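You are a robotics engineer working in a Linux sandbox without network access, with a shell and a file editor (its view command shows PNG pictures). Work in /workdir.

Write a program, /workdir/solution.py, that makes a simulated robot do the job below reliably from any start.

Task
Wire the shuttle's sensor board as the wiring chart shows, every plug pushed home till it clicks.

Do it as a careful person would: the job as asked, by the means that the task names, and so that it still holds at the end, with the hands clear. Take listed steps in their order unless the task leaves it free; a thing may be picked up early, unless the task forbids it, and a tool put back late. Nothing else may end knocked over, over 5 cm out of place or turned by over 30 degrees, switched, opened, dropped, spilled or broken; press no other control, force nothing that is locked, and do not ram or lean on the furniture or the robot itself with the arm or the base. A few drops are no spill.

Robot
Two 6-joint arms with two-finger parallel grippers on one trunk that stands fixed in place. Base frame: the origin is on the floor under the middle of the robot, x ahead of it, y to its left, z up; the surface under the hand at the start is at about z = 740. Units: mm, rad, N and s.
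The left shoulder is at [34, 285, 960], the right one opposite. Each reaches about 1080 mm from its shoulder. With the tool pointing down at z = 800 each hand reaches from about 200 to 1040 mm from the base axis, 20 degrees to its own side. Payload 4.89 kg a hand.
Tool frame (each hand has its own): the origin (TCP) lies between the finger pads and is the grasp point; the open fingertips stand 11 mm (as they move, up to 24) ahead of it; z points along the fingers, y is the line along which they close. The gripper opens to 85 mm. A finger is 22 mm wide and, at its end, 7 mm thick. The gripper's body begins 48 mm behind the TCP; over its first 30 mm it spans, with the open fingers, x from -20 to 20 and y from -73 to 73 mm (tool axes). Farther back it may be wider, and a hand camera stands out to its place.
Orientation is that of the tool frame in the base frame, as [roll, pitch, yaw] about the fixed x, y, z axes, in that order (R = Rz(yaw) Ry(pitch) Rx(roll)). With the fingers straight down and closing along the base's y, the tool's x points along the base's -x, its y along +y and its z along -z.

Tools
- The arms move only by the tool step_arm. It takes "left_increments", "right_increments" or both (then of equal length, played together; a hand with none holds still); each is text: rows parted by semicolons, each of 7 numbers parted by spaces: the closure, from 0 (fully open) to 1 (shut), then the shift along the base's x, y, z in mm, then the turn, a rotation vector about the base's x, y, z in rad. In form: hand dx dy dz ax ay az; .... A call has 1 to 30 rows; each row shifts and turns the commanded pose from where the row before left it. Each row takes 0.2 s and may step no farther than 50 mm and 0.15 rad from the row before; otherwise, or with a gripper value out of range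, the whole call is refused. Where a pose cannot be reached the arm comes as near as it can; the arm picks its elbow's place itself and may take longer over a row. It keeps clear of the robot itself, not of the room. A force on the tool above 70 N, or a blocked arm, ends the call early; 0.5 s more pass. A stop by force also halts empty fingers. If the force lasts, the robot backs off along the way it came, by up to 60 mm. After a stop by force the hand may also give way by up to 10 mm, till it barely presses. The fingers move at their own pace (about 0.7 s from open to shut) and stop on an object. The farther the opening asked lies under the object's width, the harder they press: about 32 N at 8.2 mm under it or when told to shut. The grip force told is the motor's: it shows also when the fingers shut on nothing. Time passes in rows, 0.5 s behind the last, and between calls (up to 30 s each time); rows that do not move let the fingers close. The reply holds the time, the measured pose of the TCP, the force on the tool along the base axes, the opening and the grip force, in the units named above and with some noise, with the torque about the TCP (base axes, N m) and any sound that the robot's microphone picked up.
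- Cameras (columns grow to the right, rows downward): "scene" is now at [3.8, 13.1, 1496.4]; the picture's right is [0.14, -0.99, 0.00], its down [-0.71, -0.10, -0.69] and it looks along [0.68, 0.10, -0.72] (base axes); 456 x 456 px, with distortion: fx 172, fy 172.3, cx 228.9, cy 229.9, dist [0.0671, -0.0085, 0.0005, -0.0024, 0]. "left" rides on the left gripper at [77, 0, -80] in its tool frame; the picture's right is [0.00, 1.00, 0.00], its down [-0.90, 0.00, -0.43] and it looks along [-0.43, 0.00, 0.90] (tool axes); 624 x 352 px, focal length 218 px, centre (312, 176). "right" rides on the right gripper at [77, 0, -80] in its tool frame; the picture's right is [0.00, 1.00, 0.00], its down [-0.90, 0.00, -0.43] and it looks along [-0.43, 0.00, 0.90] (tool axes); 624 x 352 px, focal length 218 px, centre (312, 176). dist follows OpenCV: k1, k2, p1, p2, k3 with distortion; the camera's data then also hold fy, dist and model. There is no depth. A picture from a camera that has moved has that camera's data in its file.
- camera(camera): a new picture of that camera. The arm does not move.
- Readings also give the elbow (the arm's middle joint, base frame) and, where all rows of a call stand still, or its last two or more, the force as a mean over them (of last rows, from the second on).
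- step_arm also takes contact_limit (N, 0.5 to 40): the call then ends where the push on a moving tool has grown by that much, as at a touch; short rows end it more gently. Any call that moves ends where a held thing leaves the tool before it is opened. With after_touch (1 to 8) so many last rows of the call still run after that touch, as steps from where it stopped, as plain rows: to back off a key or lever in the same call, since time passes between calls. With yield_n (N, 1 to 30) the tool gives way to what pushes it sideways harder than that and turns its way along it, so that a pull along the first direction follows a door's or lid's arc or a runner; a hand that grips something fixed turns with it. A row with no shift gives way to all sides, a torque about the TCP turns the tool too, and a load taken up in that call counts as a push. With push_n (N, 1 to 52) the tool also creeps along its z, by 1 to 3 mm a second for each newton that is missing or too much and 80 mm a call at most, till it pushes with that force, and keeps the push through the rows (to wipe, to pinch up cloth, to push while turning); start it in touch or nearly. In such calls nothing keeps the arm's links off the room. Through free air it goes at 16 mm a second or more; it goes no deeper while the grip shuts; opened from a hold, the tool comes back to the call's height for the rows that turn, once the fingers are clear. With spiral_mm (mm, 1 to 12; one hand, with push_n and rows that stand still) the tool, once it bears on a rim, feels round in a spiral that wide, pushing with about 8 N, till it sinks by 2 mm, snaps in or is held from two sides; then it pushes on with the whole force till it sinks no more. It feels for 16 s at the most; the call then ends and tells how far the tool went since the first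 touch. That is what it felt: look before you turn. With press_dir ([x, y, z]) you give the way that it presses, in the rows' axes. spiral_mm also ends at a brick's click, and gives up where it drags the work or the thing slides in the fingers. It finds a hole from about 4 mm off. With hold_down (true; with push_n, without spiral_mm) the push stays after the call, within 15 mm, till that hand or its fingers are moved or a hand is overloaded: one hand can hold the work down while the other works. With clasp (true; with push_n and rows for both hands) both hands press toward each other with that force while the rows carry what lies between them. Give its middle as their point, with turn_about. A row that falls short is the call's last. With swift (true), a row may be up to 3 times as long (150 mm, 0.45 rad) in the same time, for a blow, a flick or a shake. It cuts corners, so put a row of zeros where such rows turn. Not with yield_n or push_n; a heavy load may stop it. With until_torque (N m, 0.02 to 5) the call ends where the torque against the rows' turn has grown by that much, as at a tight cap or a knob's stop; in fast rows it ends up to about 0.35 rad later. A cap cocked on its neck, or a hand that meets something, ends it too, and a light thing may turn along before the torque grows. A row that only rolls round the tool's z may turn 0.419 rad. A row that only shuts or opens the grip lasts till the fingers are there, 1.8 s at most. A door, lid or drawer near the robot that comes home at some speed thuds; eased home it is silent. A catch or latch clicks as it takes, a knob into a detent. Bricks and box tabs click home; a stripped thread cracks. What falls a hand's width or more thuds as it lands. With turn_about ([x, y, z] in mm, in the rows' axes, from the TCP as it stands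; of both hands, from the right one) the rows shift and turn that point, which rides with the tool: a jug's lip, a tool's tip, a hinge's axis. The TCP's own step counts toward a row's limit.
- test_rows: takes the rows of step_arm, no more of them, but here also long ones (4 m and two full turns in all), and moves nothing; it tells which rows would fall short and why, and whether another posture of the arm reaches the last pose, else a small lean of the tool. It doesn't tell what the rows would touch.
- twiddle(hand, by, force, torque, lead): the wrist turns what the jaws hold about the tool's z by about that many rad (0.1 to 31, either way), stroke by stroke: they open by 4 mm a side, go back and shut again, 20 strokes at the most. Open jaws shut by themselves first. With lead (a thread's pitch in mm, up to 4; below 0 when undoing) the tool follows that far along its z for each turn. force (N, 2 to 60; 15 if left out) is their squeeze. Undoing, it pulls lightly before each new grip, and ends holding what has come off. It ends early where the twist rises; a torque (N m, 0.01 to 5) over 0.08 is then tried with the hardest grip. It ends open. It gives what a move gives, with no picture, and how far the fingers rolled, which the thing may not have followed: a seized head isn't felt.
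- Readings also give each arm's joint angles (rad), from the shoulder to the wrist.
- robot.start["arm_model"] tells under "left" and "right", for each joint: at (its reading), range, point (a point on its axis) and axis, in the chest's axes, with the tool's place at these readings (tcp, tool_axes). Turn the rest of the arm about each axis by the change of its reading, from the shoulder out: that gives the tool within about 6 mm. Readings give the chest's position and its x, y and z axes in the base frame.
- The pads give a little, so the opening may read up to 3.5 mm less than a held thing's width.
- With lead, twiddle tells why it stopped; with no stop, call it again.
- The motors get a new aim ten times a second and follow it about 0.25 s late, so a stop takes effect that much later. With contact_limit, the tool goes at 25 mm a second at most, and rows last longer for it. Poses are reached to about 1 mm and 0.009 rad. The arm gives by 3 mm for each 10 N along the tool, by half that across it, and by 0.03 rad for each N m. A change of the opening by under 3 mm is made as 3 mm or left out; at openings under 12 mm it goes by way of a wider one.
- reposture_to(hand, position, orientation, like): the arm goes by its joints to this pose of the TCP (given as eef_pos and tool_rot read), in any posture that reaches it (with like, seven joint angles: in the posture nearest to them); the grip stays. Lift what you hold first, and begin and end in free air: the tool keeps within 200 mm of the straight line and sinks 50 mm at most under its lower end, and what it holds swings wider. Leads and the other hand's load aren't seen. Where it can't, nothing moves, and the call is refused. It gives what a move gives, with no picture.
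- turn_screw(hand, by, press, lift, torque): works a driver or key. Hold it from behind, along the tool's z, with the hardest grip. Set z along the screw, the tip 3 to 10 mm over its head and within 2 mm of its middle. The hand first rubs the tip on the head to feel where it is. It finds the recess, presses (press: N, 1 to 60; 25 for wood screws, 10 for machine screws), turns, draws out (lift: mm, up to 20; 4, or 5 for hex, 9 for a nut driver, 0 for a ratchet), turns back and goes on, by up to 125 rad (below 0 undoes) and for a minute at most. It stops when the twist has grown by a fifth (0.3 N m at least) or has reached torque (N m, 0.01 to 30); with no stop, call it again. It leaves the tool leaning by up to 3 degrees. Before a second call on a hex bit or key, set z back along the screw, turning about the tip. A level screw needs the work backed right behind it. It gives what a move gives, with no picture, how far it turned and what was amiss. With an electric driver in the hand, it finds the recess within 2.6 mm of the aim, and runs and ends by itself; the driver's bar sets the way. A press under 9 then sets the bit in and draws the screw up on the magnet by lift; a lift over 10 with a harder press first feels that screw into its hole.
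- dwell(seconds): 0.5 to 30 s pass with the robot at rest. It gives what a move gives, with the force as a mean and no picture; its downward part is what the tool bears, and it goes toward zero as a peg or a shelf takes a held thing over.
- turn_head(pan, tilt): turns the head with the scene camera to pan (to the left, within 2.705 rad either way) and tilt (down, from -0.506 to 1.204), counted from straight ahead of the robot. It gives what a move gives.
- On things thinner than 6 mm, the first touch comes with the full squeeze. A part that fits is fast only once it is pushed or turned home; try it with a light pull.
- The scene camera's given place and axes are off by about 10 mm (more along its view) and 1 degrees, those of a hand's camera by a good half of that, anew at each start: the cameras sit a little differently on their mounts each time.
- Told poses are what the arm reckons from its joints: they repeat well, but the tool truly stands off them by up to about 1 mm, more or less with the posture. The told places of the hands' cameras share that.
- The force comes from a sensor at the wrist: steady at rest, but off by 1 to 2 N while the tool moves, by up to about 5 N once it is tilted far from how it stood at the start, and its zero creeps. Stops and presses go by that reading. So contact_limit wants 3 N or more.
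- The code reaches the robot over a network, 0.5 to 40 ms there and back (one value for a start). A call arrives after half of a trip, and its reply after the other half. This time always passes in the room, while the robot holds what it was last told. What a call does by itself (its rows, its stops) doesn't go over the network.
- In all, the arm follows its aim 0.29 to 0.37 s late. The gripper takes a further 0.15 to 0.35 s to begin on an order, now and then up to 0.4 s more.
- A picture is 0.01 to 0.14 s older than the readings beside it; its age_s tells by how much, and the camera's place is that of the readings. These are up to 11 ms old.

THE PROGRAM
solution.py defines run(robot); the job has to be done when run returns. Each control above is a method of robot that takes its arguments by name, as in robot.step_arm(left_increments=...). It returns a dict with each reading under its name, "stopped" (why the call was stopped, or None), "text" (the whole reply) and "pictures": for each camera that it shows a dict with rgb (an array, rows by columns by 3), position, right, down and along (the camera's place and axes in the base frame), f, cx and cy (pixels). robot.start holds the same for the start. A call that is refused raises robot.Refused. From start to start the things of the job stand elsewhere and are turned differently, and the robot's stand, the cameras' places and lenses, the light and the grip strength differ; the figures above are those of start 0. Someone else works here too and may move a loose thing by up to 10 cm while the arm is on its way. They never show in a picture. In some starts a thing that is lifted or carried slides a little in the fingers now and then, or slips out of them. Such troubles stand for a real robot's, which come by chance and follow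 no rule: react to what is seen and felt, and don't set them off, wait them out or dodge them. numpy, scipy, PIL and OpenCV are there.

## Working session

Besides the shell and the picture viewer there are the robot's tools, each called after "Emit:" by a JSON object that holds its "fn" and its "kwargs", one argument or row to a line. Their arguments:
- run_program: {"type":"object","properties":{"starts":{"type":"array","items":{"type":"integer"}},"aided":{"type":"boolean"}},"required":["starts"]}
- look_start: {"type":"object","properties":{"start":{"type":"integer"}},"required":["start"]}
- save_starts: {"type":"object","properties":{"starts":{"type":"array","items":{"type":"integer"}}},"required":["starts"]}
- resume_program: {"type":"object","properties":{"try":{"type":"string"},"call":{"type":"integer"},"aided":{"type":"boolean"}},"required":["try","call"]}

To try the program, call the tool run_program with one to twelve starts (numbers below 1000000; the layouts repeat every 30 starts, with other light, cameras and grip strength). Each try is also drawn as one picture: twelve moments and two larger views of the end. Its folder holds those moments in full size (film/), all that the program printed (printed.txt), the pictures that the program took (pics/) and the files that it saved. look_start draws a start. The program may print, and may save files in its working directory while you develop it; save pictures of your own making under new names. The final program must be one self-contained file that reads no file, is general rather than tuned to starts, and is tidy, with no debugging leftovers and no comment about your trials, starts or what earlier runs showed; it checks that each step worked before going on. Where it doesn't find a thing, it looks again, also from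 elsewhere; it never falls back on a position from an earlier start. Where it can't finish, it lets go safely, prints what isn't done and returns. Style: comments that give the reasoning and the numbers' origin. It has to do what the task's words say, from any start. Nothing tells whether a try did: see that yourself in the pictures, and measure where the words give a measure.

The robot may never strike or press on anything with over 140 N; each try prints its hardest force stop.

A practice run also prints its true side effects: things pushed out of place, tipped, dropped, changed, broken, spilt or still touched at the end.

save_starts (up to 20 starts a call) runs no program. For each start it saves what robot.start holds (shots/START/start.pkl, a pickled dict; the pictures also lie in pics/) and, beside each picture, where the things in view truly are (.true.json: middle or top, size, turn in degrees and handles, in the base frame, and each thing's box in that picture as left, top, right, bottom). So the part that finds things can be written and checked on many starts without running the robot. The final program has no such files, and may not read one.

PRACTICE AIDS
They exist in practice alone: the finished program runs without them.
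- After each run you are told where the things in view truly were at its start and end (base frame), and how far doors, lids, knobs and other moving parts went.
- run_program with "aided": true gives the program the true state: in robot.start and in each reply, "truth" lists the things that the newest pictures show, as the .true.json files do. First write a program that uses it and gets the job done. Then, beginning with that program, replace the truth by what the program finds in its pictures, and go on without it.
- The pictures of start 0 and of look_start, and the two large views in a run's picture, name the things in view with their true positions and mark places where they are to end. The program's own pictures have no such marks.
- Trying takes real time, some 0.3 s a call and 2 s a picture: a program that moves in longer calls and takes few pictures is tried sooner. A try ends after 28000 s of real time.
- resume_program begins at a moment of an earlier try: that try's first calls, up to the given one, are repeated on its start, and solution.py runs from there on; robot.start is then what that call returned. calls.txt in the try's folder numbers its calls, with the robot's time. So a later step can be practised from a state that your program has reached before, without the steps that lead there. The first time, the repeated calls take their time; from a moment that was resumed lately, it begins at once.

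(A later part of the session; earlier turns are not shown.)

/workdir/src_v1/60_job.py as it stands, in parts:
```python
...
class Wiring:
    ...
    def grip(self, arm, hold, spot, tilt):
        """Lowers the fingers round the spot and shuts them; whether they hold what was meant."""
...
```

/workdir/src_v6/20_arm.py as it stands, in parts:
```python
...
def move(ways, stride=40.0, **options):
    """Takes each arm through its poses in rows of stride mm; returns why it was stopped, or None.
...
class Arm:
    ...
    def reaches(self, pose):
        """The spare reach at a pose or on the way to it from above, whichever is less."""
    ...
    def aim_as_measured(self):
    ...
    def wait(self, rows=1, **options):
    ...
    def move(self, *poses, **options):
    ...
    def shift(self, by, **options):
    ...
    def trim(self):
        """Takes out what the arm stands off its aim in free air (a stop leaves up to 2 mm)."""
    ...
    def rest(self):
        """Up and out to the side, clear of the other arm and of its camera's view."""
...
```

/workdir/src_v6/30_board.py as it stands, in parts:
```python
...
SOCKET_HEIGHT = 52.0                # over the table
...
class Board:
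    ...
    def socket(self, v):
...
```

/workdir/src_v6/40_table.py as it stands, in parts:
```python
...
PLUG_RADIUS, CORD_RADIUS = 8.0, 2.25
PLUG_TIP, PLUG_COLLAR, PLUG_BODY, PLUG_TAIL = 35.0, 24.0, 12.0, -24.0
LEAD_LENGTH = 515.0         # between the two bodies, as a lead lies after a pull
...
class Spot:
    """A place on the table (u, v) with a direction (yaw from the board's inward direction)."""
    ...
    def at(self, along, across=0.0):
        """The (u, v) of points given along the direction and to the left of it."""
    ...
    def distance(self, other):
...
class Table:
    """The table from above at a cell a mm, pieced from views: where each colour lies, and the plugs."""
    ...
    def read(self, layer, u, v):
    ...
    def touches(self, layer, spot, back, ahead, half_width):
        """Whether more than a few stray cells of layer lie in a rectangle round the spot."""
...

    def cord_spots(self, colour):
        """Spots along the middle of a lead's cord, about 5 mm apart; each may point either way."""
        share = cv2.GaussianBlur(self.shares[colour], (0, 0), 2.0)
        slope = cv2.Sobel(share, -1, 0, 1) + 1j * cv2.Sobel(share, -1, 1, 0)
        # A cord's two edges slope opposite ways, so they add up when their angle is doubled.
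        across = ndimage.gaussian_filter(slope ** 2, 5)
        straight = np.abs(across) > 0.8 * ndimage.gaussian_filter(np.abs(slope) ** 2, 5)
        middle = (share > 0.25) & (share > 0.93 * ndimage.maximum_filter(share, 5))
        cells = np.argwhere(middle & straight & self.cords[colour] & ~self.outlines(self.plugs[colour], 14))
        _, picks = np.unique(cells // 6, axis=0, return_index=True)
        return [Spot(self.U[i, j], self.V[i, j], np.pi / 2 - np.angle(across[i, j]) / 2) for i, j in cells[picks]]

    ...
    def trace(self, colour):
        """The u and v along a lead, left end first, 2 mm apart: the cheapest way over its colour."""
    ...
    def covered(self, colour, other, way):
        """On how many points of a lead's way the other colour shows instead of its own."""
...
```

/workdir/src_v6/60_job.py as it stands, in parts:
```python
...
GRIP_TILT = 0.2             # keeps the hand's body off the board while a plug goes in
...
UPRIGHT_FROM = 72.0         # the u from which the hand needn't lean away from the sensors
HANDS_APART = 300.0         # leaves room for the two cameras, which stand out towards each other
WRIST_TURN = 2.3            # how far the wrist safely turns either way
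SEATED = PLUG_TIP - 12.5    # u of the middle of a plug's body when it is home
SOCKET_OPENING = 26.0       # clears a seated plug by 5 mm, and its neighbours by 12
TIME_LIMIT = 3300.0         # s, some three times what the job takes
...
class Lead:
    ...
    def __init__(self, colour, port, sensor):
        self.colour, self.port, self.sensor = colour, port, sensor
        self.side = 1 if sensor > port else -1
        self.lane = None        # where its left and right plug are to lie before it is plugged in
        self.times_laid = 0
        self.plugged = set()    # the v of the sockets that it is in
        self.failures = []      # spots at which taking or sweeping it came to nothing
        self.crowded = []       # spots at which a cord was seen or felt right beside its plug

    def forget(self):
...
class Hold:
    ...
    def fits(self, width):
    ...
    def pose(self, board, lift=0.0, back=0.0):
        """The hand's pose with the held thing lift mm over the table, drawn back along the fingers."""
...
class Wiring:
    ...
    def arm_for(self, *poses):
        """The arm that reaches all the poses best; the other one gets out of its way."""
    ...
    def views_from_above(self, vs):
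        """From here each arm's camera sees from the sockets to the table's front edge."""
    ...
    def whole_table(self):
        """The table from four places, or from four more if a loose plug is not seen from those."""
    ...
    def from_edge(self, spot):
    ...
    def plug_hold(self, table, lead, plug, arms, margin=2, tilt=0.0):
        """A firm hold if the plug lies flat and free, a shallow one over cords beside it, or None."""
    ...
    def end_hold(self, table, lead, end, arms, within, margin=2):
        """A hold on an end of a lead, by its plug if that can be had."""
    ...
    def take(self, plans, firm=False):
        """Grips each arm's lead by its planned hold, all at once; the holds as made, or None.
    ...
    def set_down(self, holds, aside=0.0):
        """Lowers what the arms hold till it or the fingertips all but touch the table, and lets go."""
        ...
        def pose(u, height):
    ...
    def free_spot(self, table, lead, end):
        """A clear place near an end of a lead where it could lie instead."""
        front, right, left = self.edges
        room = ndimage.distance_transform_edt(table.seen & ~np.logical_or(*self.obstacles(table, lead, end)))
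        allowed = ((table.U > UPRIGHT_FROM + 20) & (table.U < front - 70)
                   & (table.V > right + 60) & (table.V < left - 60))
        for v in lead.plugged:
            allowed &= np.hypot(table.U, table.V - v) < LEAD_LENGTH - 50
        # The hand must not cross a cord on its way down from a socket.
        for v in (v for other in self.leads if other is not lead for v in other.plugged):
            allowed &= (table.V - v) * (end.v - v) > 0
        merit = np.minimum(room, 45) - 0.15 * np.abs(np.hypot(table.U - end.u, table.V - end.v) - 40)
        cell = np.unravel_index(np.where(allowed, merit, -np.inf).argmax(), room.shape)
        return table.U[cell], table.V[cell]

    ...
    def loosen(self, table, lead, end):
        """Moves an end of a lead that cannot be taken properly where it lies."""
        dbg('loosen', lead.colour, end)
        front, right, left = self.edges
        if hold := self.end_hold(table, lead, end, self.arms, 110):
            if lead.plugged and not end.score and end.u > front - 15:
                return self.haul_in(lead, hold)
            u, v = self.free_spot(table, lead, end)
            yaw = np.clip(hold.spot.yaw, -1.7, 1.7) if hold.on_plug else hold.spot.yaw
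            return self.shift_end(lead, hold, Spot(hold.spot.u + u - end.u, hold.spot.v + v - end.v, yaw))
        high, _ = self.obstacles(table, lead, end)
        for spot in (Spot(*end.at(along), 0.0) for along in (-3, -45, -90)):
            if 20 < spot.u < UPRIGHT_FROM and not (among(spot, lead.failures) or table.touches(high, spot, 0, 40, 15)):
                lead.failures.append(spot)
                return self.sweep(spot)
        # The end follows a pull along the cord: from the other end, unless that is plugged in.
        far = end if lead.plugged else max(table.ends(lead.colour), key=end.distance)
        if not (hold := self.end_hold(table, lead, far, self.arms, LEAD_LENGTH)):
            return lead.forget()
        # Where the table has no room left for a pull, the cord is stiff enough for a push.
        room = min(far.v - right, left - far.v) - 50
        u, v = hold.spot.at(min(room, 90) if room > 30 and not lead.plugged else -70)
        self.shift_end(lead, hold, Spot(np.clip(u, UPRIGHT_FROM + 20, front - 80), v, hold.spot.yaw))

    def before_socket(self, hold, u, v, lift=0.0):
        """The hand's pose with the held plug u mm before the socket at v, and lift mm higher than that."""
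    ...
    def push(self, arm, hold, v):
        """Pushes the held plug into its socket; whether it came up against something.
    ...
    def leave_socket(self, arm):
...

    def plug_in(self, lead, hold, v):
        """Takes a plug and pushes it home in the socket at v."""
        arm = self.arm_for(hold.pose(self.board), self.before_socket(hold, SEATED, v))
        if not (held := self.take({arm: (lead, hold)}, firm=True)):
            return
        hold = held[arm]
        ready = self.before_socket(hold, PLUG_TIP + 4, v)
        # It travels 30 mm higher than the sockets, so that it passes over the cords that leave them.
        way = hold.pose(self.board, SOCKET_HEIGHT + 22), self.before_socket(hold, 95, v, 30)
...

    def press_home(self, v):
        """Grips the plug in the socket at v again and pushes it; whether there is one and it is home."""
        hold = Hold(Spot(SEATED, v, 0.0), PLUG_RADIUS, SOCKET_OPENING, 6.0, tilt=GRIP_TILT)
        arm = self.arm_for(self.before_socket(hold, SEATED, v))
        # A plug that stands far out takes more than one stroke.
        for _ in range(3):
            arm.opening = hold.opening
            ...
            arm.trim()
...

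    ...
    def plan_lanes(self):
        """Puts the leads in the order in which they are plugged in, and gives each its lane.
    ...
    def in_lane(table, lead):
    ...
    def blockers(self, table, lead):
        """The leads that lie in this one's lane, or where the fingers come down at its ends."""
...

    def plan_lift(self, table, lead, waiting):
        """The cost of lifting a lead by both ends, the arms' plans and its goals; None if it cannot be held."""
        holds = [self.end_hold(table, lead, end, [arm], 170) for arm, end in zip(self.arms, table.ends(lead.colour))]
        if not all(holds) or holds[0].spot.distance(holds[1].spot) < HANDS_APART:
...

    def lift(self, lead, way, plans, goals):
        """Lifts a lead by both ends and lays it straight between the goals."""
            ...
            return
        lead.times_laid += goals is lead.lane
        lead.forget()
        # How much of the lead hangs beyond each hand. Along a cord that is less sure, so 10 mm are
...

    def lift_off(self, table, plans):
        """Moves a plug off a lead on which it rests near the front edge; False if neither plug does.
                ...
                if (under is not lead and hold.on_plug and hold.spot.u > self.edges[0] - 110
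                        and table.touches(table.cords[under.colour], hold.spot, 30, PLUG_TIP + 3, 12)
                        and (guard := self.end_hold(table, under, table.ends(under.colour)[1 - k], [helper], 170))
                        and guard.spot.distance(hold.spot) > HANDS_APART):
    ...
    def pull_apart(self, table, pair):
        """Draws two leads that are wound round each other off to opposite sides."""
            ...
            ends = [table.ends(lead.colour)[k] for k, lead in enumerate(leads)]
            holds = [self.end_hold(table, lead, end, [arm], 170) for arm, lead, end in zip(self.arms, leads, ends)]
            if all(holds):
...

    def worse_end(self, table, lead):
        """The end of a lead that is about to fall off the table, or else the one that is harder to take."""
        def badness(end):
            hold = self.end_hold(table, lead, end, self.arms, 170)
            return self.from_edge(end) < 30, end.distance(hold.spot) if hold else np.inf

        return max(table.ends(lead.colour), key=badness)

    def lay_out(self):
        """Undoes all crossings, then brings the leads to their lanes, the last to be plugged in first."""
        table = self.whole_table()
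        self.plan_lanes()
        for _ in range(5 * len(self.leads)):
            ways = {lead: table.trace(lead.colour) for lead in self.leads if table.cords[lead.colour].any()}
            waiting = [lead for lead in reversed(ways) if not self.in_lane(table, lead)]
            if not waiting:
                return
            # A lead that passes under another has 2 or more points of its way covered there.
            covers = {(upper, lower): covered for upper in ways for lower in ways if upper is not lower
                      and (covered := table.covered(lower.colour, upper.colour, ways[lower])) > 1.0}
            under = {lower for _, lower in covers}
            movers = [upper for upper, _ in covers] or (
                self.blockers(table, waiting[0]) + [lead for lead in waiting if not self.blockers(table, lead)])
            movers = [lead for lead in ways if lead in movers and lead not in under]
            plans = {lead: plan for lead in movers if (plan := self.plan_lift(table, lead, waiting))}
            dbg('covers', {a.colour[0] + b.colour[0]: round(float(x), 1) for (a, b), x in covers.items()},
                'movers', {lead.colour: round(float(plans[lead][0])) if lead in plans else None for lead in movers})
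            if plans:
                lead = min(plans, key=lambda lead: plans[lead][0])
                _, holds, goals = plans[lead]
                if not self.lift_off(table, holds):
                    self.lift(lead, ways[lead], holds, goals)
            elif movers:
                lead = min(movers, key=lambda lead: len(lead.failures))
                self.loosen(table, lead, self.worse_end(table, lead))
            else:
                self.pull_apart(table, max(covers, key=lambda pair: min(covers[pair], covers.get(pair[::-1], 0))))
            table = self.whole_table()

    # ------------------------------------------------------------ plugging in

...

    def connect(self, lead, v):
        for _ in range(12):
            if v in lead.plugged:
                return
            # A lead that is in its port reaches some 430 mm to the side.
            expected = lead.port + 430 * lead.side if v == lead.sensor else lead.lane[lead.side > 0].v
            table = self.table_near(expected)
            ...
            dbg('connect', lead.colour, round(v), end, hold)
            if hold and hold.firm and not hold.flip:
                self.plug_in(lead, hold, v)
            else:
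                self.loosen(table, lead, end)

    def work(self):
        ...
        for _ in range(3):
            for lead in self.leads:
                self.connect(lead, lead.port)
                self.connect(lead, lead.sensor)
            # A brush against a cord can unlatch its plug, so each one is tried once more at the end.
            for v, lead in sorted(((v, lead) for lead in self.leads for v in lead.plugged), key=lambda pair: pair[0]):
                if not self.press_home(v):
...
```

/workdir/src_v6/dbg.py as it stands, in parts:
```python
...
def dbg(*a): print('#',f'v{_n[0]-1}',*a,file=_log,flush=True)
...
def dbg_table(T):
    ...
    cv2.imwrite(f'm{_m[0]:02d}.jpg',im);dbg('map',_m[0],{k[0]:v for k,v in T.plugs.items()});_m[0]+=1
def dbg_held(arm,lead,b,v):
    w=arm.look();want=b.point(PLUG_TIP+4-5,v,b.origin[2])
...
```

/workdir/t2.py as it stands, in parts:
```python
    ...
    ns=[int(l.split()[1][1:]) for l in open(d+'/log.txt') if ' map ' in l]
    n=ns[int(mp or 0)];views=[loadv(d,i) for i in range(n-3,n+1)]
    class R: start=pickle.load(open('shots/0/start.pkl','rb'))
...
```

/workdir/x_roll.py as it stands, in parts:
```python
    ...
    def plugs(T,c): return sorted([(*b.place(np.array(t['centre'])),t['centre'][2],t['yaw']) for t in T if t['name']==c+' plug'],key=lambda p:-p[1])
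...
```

```bash
cd /workdir; python3 - <<'E'
def rep(a,b,n=1):
    global s
    assert s.count(a)==n,(s.count(a),a)
    s=s.replace(a,b)
def between(a,b,new):
    global s
    i=s.index(a);j=s.index(b,i);s=s[:i]+new+s[j:]
p='src/60_job.py';s=open(p).read()

# ---- D: two-handed plugging
between('    def plug_in(self','    def press_home(','''    def seat(self, arm, hold, v):
        """Pushes the held plug from right before its socket till it clicks, feeling for the hole if need be."""
        ready = arm.aim
        arm.trim()
        dbg_held(arm, self.board, v)
        self.push(arm, hold, v)
        if not arm.clicks and hold.fits(arm.width):
            arm.move(ready, stride=5)
            arm.wait(3, push_n=28, spiral_mm=6, press_dir=self.board.inward.tolist())
            arm.aim_as_measured()
            dbg('SPIRAL', v, arm.clicks, arm.position - ready[:3], arm.force)
        if not arm.clicks:
            arm.shift(-30 * self.board.inward, stride=10)
        return arm.clicks > 0

    def plug_in(self, lead, holds, sockets):
        """Plugs in the held plugs, the port's first. sockets tells the v for each arm.

        A plug that has to wait is carried along just over the table, so that the cord stays slack.
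        """
        arm, *others = sorted(holds, key=lambda arm: sockets[arm] != lead.port)
        hold, v = holds[arm], sockets[arm]
        # It travels 30 mm higher than the sockets, so that it passes over the cords that leave them.
        ways = {arm: [hold.pose(self.board, SOCKET_HEIGHT + 22), self.before_socket(hold, 95, v, 30),
                      self.before_socket(hold, PLUG_TIP + 20, v), self.before_socket(hold, PLUG_TIP + 4, v)]}
        waiting = {other: holds[other].at(Spot(lead.lane[0].u, v + SIDEWAYS * lead.side, lead.side * np.pi / 2))
                   for other in others}
        for other, there in waiting.items():
            ways[other] = [holds[other].pose(self.board, 4) - np.r_[10 * lead.side * self.board.left, 0, 0, 0],
                           *[there.pose(self.board, 4)] * 3]
        if (stopped := move(ways, stride=15)) or not self.seat(arm, hold, v):
            dbg('LOST', stopped, [arm.width for arm in holds])
            if not stopped:
                # Laid back where it was taken, it can be seen and gripped afresh.
                move({arm: way[1::-1] for arm, way in ways.items()}, stride=15, contact_limit=8)
            return self.set_down(holds)
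        lead.plugged.add(v)
        lead.forget()
        self.leave_socket(arm)
        if waiting:
            arm.rest()
            self.plug_in(lead, waiting, sockets)

''')
rep('''    def connect(self, lead, v):
''','''    def connect_both(self, lead):
        """Plugs in a lead with a hand on each plug, if both can be had and each arm reaches its socket.

        That is the safer way: a free plug rolls like a wheel while the other one is turned to its socket.
        """
        table = Table(self.board, self.views_from_above({arm: end.v for arm, end in zip(self.arms, lead.lane)}), self.edges)
        dbg_table(table)
        sockets = dict(zip(self.arms, sorted((lead.port, lead.sensor), reverse=True)))
        plans = {}
        for arm, plug in zip(self.arms, table.plugs[lead.colour]):
            # More tilt lets an arm reach some 20 mm farther, at the cost of a shallower grip.
            for tilt in (GRIP_TILT, GRIP_TILT + 0.1):
                hold = self.plug_hold(table, lead, plug, [arm], tilt=tilt)
                if hold and hold.firm and not hold.flip and arm.reaches(self.before_socket(hold, SEATED, sockets[arm])) > 14:
                    plans.setdefault(arm, (lead, hold))
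        dbg('both', lead.colour, len(plans), [hold.tilt for _, hold in plans.values()])
        if len(plans) == 2 and (holds := self.take(plans, firm=True)):
            self.plug_in(lead, holds, sockets)

    def connect(self, lead, v):
        """Brings the plug for the socket at v to where one hand can take it, and plugs it in."""
''')
rep('''            # A lead that is in its port reaches some 430 mm to the side.
            expected = lead.port + 430 * lead.side if''','''            expected = lead.port + SIDEWAYS * lead.side if''')
rep('''            if hold and hold.firm and not hold.flip:
                self.plug_in(lead, hold, v)
            else:
                self.loosen(table, lead, end)
''','''            if not hold or not hold.firm or hold.flip:
                self.loosen(table, lead, end)
                continue
            arm = self.arm_for(hold.pose(self.board), self.before_socket(hold, SEATED, v))
            if holds := self.take({arm: (lead, hold)}, firm=True):
                self.plug_in(lead, holds, {arm: v})
''')
rep('''            for lead in self.leads:
                self.connect(lead, lead.port)
''','''            for lead in self.leads:
                if not lead.plugged:
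                    self.connect_both(lead)
                self.connect(lead, lead.port)
''')
rep('''SOCKET_OPENING = ''','''SIDEWAYS = 420.0            # how far to the side of its port a plugged lead reaches, less 15 mm of slack
SOCKET_OPENING = ''')

# ---- A, B: what to move next
rep('''        self.times_laid = 0
''','''        self.lifted = False
        self.times_laid = 0     # in its lane
''')
rep('''        lead.times_laid += goals is lead.lane
''','''        lead.lifted = True
        lead.times_laid += goals is lead.lane
''')
rep('''    def plan_lift(self, table, lead, waiting):
        """The cost of lifting a lead by both ends, the arms' plans and its goals; None if it cannot be held."""
        holds = [self.end_hold(table, lead, end, [arm], 170) for''','''    def plan_lift(self, table, lead, waiting, within):
        """The cost of lifting a lead within so many mm of both ends, the arms' plans and its goals, or None."""
        holds = [self.end_hold(table, lead, end, [arm], within) for''')
rep('''                        and table.touches(table.cords[under.colour], hold.spot, 30, PLUG_TIP + 3, 12)
''','''                        and table.rests_on(hold.spot, under.colour)
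''')
rep("[helper], 170))","[helper], FAR_HOLD))")
rep("holds = [self.end_hold(table, lead, end, [arm], 170) for arm, lead, end","holds = [self.end_hold(table, lead, end, [arm], FAR_HOLD) for arm, lead, end")
rep("self.arms, 110):","self.arms, 110 if lead.plugged else FAR_HOLD):")
rep('''HANDS_APART =''','''NEAR_HOLD = 80.0            # held this near its plug, a cord carries it; from farther it dangles and kinks
FAR_HOLD = 170.0            # as far from its plug as a cord is ever held for a lift
HANDS_APART =''')
between('    def worse_end(','    # ------------------------------------------------------------ plugging in','''    def worse_end(self, table, lead):
        """The end of a lead that is about to fall off the table, or else the one that is harder to take."""
        ends = table.ends(lead.colour)
        holds = [self.end_hold(table, lead, end, [arm], FAR_HOLD) for arm, end in zip(self.arms, ends)]
        left, right = ((self.from_edge(end) < 25, end.distance(hold.spot) if hold else np.inf)
                       for end, hold in zip(ends, holds))
        return ends[int(right > left)]

    def improve(self, table, ways, waiting):
        """Makes the next move towards the lanes; ways holds the trace of each lead."""
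        # A lead that passes under another has 2 or more points of its way covered there.
        covers = {(upper, lower): covered for upper in ways for lower in ways if upper is not lower
                  and (covered := table.covered(lower.colour, upper.colour, ways[lower])) > 1.0}
        uppers = [upper for upper, _ in covers]
        margins = {lead: min(map(self.from_edge, table.ends(lead.colour)))
                   for lead in ways if all(lead is not lower for _, lower in covers)}
        falling = [lead for lead in margins if margins[lead] < 25]
        # A lead that lies near an edge from the start goes first if there is a fair place for it:
        # one that is laid down beside it could roll against it.
        exposed = [lead for lead in margins if margins[lead] < 80 and not lead.lifted and not any(
            table.rests_on(plug, lead.colour) for other in ways if other is not lead for plug in table.plugs[other.colour])]
        due = uppers or self.blockers(table, waiting[0]) + [lead for lead in waiting if not self.blockers(table, lead)]
        movers = falling or [lead for lead in margins if lead in due]
        # The end of a lead that crosses another must not be dragged free, so there a far hold has to do.
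        plans = {lead: plan for lead in movers + exposed * (not falling)
                 if (plan := self.plan_lift(table, lead, waiting, FAR_HOLD if lead in uppers + falling else NEAR_HOLD))}
        costs = ({lead: plan[0] for lead, plan in plans.items() if lead in exposed and plan[0] < 50}
                 or {lead: plan[0] for lead, plan in plans.items() if lead in movers})
        dbg('covers', {a.colour[0] + b.colour[0]: round(float(x), 1) for (a, b), x in covers.items()},
            'movers', {lead.colour + '!' * (lead in exposed) + '!!' * (lead in falling): round(float(plans[lead][0])) if lead in plans else None for lead in movers + exposed})
        if costs:
            lead = min(costs, key=costs.get)
            _, holds, goals = plans[lead]
            if not self.lift_off(table, holds):
                self.lift(lead, ways[lead], holds, goals)
        elif movers:
            lead = min(movers, key=lambda lead: len(lead.failures))
            self.loosen(table, lead, self.worse_end(table, lead))
        else:
            self.pull_apart(table, max(covers, key=lambda pair: min(covers[pair], covers.get(pair[::-1], 0))))

    def lay_out(self):
        """Undoes all crossings, then brings the leads to their lanes, the last to be plugged in first."""
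        table = self.whole_table()
        self.plan_lanes()
        for _ in range(6 * len(self.leads)):
            ways = {lead: table.trace(lead.colour) for lead in self.leads if table.cords[lead.colour].any()}
            waiting = [lead for lead in reversed(ways) if not self.in_lane(table, lead)]
            if not waiting:
                return
            self.improve(table, ways, waiting)
            table = self.whole_table()

''')

# ---- E: keep an end within its own arm's reach
rep('''        for v in lead.plugged:
            allowed &= np.hypot(table.U, table.V - v) < LEAD_LENGTH - 50
''','''        for v in lead.plugged:
            allowed &= np.hypot(table.U, table.V - v) < LEAD_LENGTH - 50
        if not lead.plugged:
            # Near the board, the arm that is to lift this end reaches 140 mm past the robot's middle.
            side = np.sign(end.v - max(table.ends(lead.colour), key=end.distance).v)
            allowed &= side * (table.V + self.board.origin[1]) > -140
''')
open(p,'w').write(s)

p='src/40_table.py';s=open(p).read()
rep('''    def cord_spots(self''','''    def rests_on(self, plug, colour):
        """Whether a plug lies on, or within 4 mm of, the lead of another colour."""
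        return self.touches(self.cords[colour], plug, 6 - PLUG_TAIL, PLUG_TIP + 3, PLUG_RADIUS + 4)

    def cord_spots(self''')
open(p,'w').write(s)
p='src/dbg.py';s=open(p).read()
between('def dbg_held','_work=','''def dbg_held(arm,b,v): pass
''')
open(p,'w').write(s)
E
./build.sh src/dbg.py
sed -i 's/for i in range(n-3,n+1)\]/for i in range(n-3 if len(ns)<2 or n-([ns[0]-8 if ns[0]>26 else ns[0]-4]+ns)[int(mp or 0)]<8 else n-7,n+1)]/' t2.py
python3 t2.py runs/026_start{44,44:3,44:4,78,82,32,33,34,35,37,39,42,45} runs/024_start{57,58,59,38,40,49,30,31,36,41} 2>&1 | grep -vE 'lanes|   take' | sed 's/np.float64//g' | cut -c1-170
```

```text
runs/026_start44 ((303.0), (-733.0), (654.0))
   covers {} movers {'green': None, 'red': -30, 'blue!': 19}
   TAKE [('left', 'blue', plug(231,115,1.49)/d7.0r0.00), ('right', 'blue', plug(268,-396,-1.64)/d7.0r0.00)]
   CARRY [(99,462,1.56), (105,-53,-1.58)] 80 0.0 [0.0, 0.0]
runs/026_start44 ((303.0), (-732.0), (658.0))
   covers {} movers {'yellow': None, 'green': None, 'blue!': 0}
   TAKE [('left', 'blue', plug(231,115,1.49)/d7.0r0.00), ('right', 'blue', plug(268,-396,-1.64)/d7.0r0.00)]
   CARRY [(123,583,1.57), (123,68,-1.57)] 80 0.0 [0.0, 0.0]
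runs/026_start44 ((303.0), (-733.0), (658.0))
   covers {} movers {'blue!!': -20}
   TAKE [('left', 'blue', plug(229,116,1.50)/d2.7r0.00), ('right', 'blue', plug(293,-395,-1.74)/d7.0r0.00)]
   CARRY [(95,535,1.57), (95,20,-1.57)] 80 0.0 [0.0, 0.0]
runs/026_start78 ((303.0), (-733.0), (654.0))
   covers {'gw': 3.1, 'gr': 1.4} movers {'green': 23}
   lift off green blue
   TAKE [('right', 'green', plug(223,-203,-2.46)/d2.7r0.00), ('left', 'blue', plug(239,269,1.56)/d7.0r0.00)]
   CARRY [(214,-316,-1.57), (229,319,1.56)] 25 0 [0.0, 0.0]
runs/026_start82 ((304.0), (-732.0), (659.0))
   covers {'wy': 3.3, 'wg': 4.9} movers {'white': 50, 'blue!': 32}
   TAKE [('left', 'blue', plug(254,106,1.68)/d7.0r0.00), ('right', 'blue', plug(188,-402,-1.43)/d7.0r0.00)]
   CARRY [(171,543,1.57), (171,28,-1.57)] 80 0.0 [0.0, 0.0]
runs/026_start32 ((303.0), (-733.0), (653.0))
   covers {} movers {'green': 27, 'blue!': 21}
   TAKE [('left', 'blue', plug(237,115,1.60)/d7.0r0.00), ('right', 'blue', plug(216,-397,-1.52)/d7.0r0.00)]
   CARRY [(207,562,1.57), (207,47,-1.57)] 80 0.0 [0.0, 0.0]
runs/026_start33 ((303.0), (-733.0), (653.0))
   covers {} movers {'green': 32, 'blue!': 55}
   TAKE [('left', 'green', plug(77,276,1.44)/d7.0r0.00), ('right', 'green', plug(131,-238,-1.66)/d2.7r0.00)]
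   CARRY [(81,541,1.51), (111,27,-1.63)] 80 0.0 [0.0, 0.0]
runs/026_start34 ((303.0), (-733.0), (652.0))
   covers {} movers {'yellow': -20, 'green': 20, 'white': -30, 'blue!': 20, 'red!': 11}
   TAKE [('left', 'red', plug(253,314,1.70)/d7.0r0.00), ('right', 'red', plug(193,-196,-1.44)/d7.0r0.00)]
   CARRY [(183,562,1.56), (189,47,-1.58)] 80 0.0 [0.0, 0.0]
runs/026_start35 ((304.0), (-733.0), (654.0))
   covers {'yg': 18.2, 'br': 1.5, 'gy': 2.3} movers {'blue': 21}
   TAKE [('left', 'blue', plug(220,81,1.56)/d7.0r0.00), ('right', 'blue', plug(190,-431,-1.52)/d7.0r0.00)]
   CARRY [(195,-158,1.57), (195,-673,-1.57)] 80 0.0 [0.0, 0.0]
runs/026_start37 ((303.0), (-732.0), (654.0))
   covers {'rb': 7.3} movers {'red': 13}
   TAKE [('left', 'red', plug(223,326,1.59)/d7.0r0.00), ('right', 'red', plug(194,-181,-1.33)/d7.0r0.00)]
   CARRY [(183,563,1.55), (195,48,-1.59)] 80 0.0 [0.0, 0.0]
runs/026_start39 ((302.0), (-735.0), (653.0))
   covers {} movers {'green': 27, 'white': -30, 'blue!': 41}
   TAKE [('left', 'blue', plug(249,84,1.62)/d7.0r0.00), ('right', 'blue', plug(219,-428,-1.50)/d7.0r0.00)]
   CARRY [(201,559,1.63), (171,45,-1.51)] 80 0.0 [0.0, 0.0]
runs/026_start42 ((303.0), (-733.0), (653.0))
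   covers {} movers {'red': -30, 'blue!': 61}
   TAKE [('left', 'red', plug(206,294,1.58)/d7.0r0.00), ('right', 'red', plug(204,-219,-1.56)/d7.0r0.00)]
   CARRY [(95,-135,1.57), (95,-650,-1.57)] 80 0.0 [0.3, 0.0]
runs/026_start45 ((303.0), (-734.0), (653.0))
   covers {'gw': 1.2} movers {'green': 27, 'blue!': 37}
   TAKE [('left', 'blue', plug(269,263,1.63)/d7.0r0.00), ('right', 'blue', plug(235,-254,-1.50)/d7.0r0.00)]
   CARRY [(141,-159,1.57), (141,-674,-1.57)] 80 0.0 [0.0, 0.0]
runs/024_start57 ((303.0), (-734.0), (653.0))
   covers {'br': 3.0, 'gw': 7.0, 'wg': 10.7} movers {'blue': 31}
   TAKE [('left', 'blue', plug(245,97,1.71)/d7.0r0.00), ('right', 'blue', plug(174,-409,-1.43)/d7.0r0.00)]
   CARRY [(201,539,1.65), (159,26,-1.49)] 80 0.0 [0.0, 0.0]
runs/024_start58 ((303.0), (-732.0), (653.0))
   covers {'gy': 2.9, 'rb': 1.6} movers {'green': 27, 'red!': 24}
   TAKE [('left', 'red', plug(193,278,1.59)/d7.0r0.00), ('right', 'red', plug(256,-219,-1.93)/d7.0r0.00)]
   CARRY [(135,583,1.61), (117,68,-1.54)] 80 0.0 [0.0, 0.0]
runs/024_start59 ((302.0), (-733.0), (652.0))
   covers {} movers {'green': 4, 'white': -30, 'blue!': 24}
   TAKE [('left', 'blue', plug(253,129,1.53)/d7.0r0.00), ('right', 'blue', plug(270,-383,-1.60)/d7.0r0.00)]
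   CARRY [(123,582,1.55), (135,67,-1.59)] 80 0.0 [0.0, 0.0]
runs/024_start38 ((303.0), (-732.0), (653.0))
   covers {'gw': 3.2, 'gr': 1.3} movers {'green': 44, 'blue!': 44}
   TAKE [('left', 'blue', plug(262,153,1.61)/d7.0r0.00), ('right', 'blue', plug(241,-360,-1.53)/d7.0r0.00)]
   CARRY [(189,542,1.64), (153,28,-1.50)] 80 0.0 [0.0, 0.0]
runs/024_start40 ((303.0), (-732.0), (653.0))
   covers {} movers {'yellow': 30, 'green': 50, 'white': -20}
   lift off white blue
   TAKE [('right', 'white', plug(213,-280,-2.32)/d2.7r0.00), ('left', 'blue', plug(237,98,1.57)/d7.0r0.00)]
   CARRY [(193,-314,-1.57), (227,148,1.57)] 25 0 [0.0, 0.0]
runs/024_start49 ((303.0), (-734.0), (653.0))
   covers {'yb': 6.4, 'yg': 2.2, 'yw': 6.7, 'br': 1.6, 'rb': 4.2} movers {'yellow': 52}
   lift off yellow blue
   TAKE [('right', 'yellow', plug(211,-175,-3.01)/d2.7r0.00), ('left', 'blue', plug(172,124,0.80)/d7.0r0.00)]
   CARRY [(161,-183,-1.57), (162,174,0.80)] 25 0 [0.0, 0.0]
runs/024_start30 ((304.0), (-733.0), (653.0))
   covers {} movers {'green': 3, 'white': -30, 'blue!': 29, 'red!': 29}
   TAKE [('left', 'blue', plug(233,146,1.52)/d7.0r0.00), ('right', 'blue', plug(255,-367,-1.61)/d7.0r0.00)]
   CARRY [(141,542,1.57), (141,27,-1.57)] 80 0.0 [0.0, 0.0]
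runs/024_start31 ((304.0), (-730.0), (658.0))
   covers {'gy': 1.2, 'gw': 5.4, 'wg': 2.8, 'wr': 2.8} movers {'blue!': 20}
   TAKE [('left', 'blue', plug(240,258,1.56)/d7.0r0.00), ('right', 'blue', plug(239,-257,-1.56)/d7.0r0.00)]
   CARRY [(147,-155,1.58), (141,-670,-1.56)] 80 0.0 [0.0, 0.0]
runs/024_start36 ((303.0), (-731.0), (653.0))
   covers {'yg': 6.8, 'gy': 5.4, 'wb': 2.4, 'rw': 2.8} movers {'red': 26}
   TAKE [('left', 'red', plug(207,160,1.63)/d7.0r0.00), ('right', 'red', plug(121,-345,-1.46)/d2.7r0.00)]
   CARRY [(189,584,1.57), (189,69,-1.57)] 80 0.0 [0.0, 0.0]
runs/024_start41 ((304.0), (-732.0), (655.0))
   covers {'yg': 4.4, 'rw': 2.4} movers {'yellow': 25, 'red': 36}
   TAKE [('left', 'yellow', plug(65,144,1.52)/d5.2r0.10), ('right', 'yellow', plug(86,-367,-1.59)/d7.0r0.00)]
   CARRY [(147,559,1.70), (81,48,-1.44)] 80 0.0 [0.0, 0.0]
```

```bash
cd /workdir && ls && wc -l src/*.py && cat build.sh && cat summ.sh && ls runs | tail -5
```

```text
base.py
build.sh
core.py
dev.py
lifts.py
log.txt
maps.py
mont.py
pics
runs
shots
sol_backup.py
solution.py
src
src_v1
src_v2
src_v3
src_v4
src_v6
start0
summ.sh
t1.py
t2.py
t3.py
t4.py
t5.py
t6.py
t7.py
t8.py
track.py
util.py
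view
x_198.py
x_chart.py
x_collect.py
x_roll.py
x_survey.py
  105 src/10_geom.py
  145 src/20_arm.py
  211 src/30_board.py
  256 src/40_table.py
  120 src/50_chart.py
  770 src/60_job.py
   58 src/dbg.py
 1665 total
#!/bin/bash
# build.sh [extra files]: joins src/NN_*.py and extras to solution.py
cd /workdir; cat src/[0-9]*.py > core.py; cat core.py "$@" > solution.py
#!/bin/bash
# summ.sh RUN : short summary of each try in a run
for d in runs/$1_start*; do echo -n "== ${d#*_start} lifts $(grep -c 'carried' $d/log.txt): "; grep -E '^# v[0-9]+ (lift off|connect|loosen|sweep|GRIP|LOST|SPIRAL|HEARD|pull|haul|FINAL|press.*(CLICK|False))' $d/log.txt | sed -E 's/^# v[0-9]+ //; s/connect (.)[a-z]* -?[0-9]+ \((-?[0-9]+),(-?[0-9]+)[^)]*\).*/\1\2/; s/loosen (.)[a-z]* .*/L\1/; s/(SPIRAL) .*/\1/; s/pull apart.*/PA/; s/GRIP FAILED.*/GF/; s/haul in.*/HAUL/' | tr '\n' ' '; echo; done
026_start42
026_start44
026_start45
026_start78
026_start82
```

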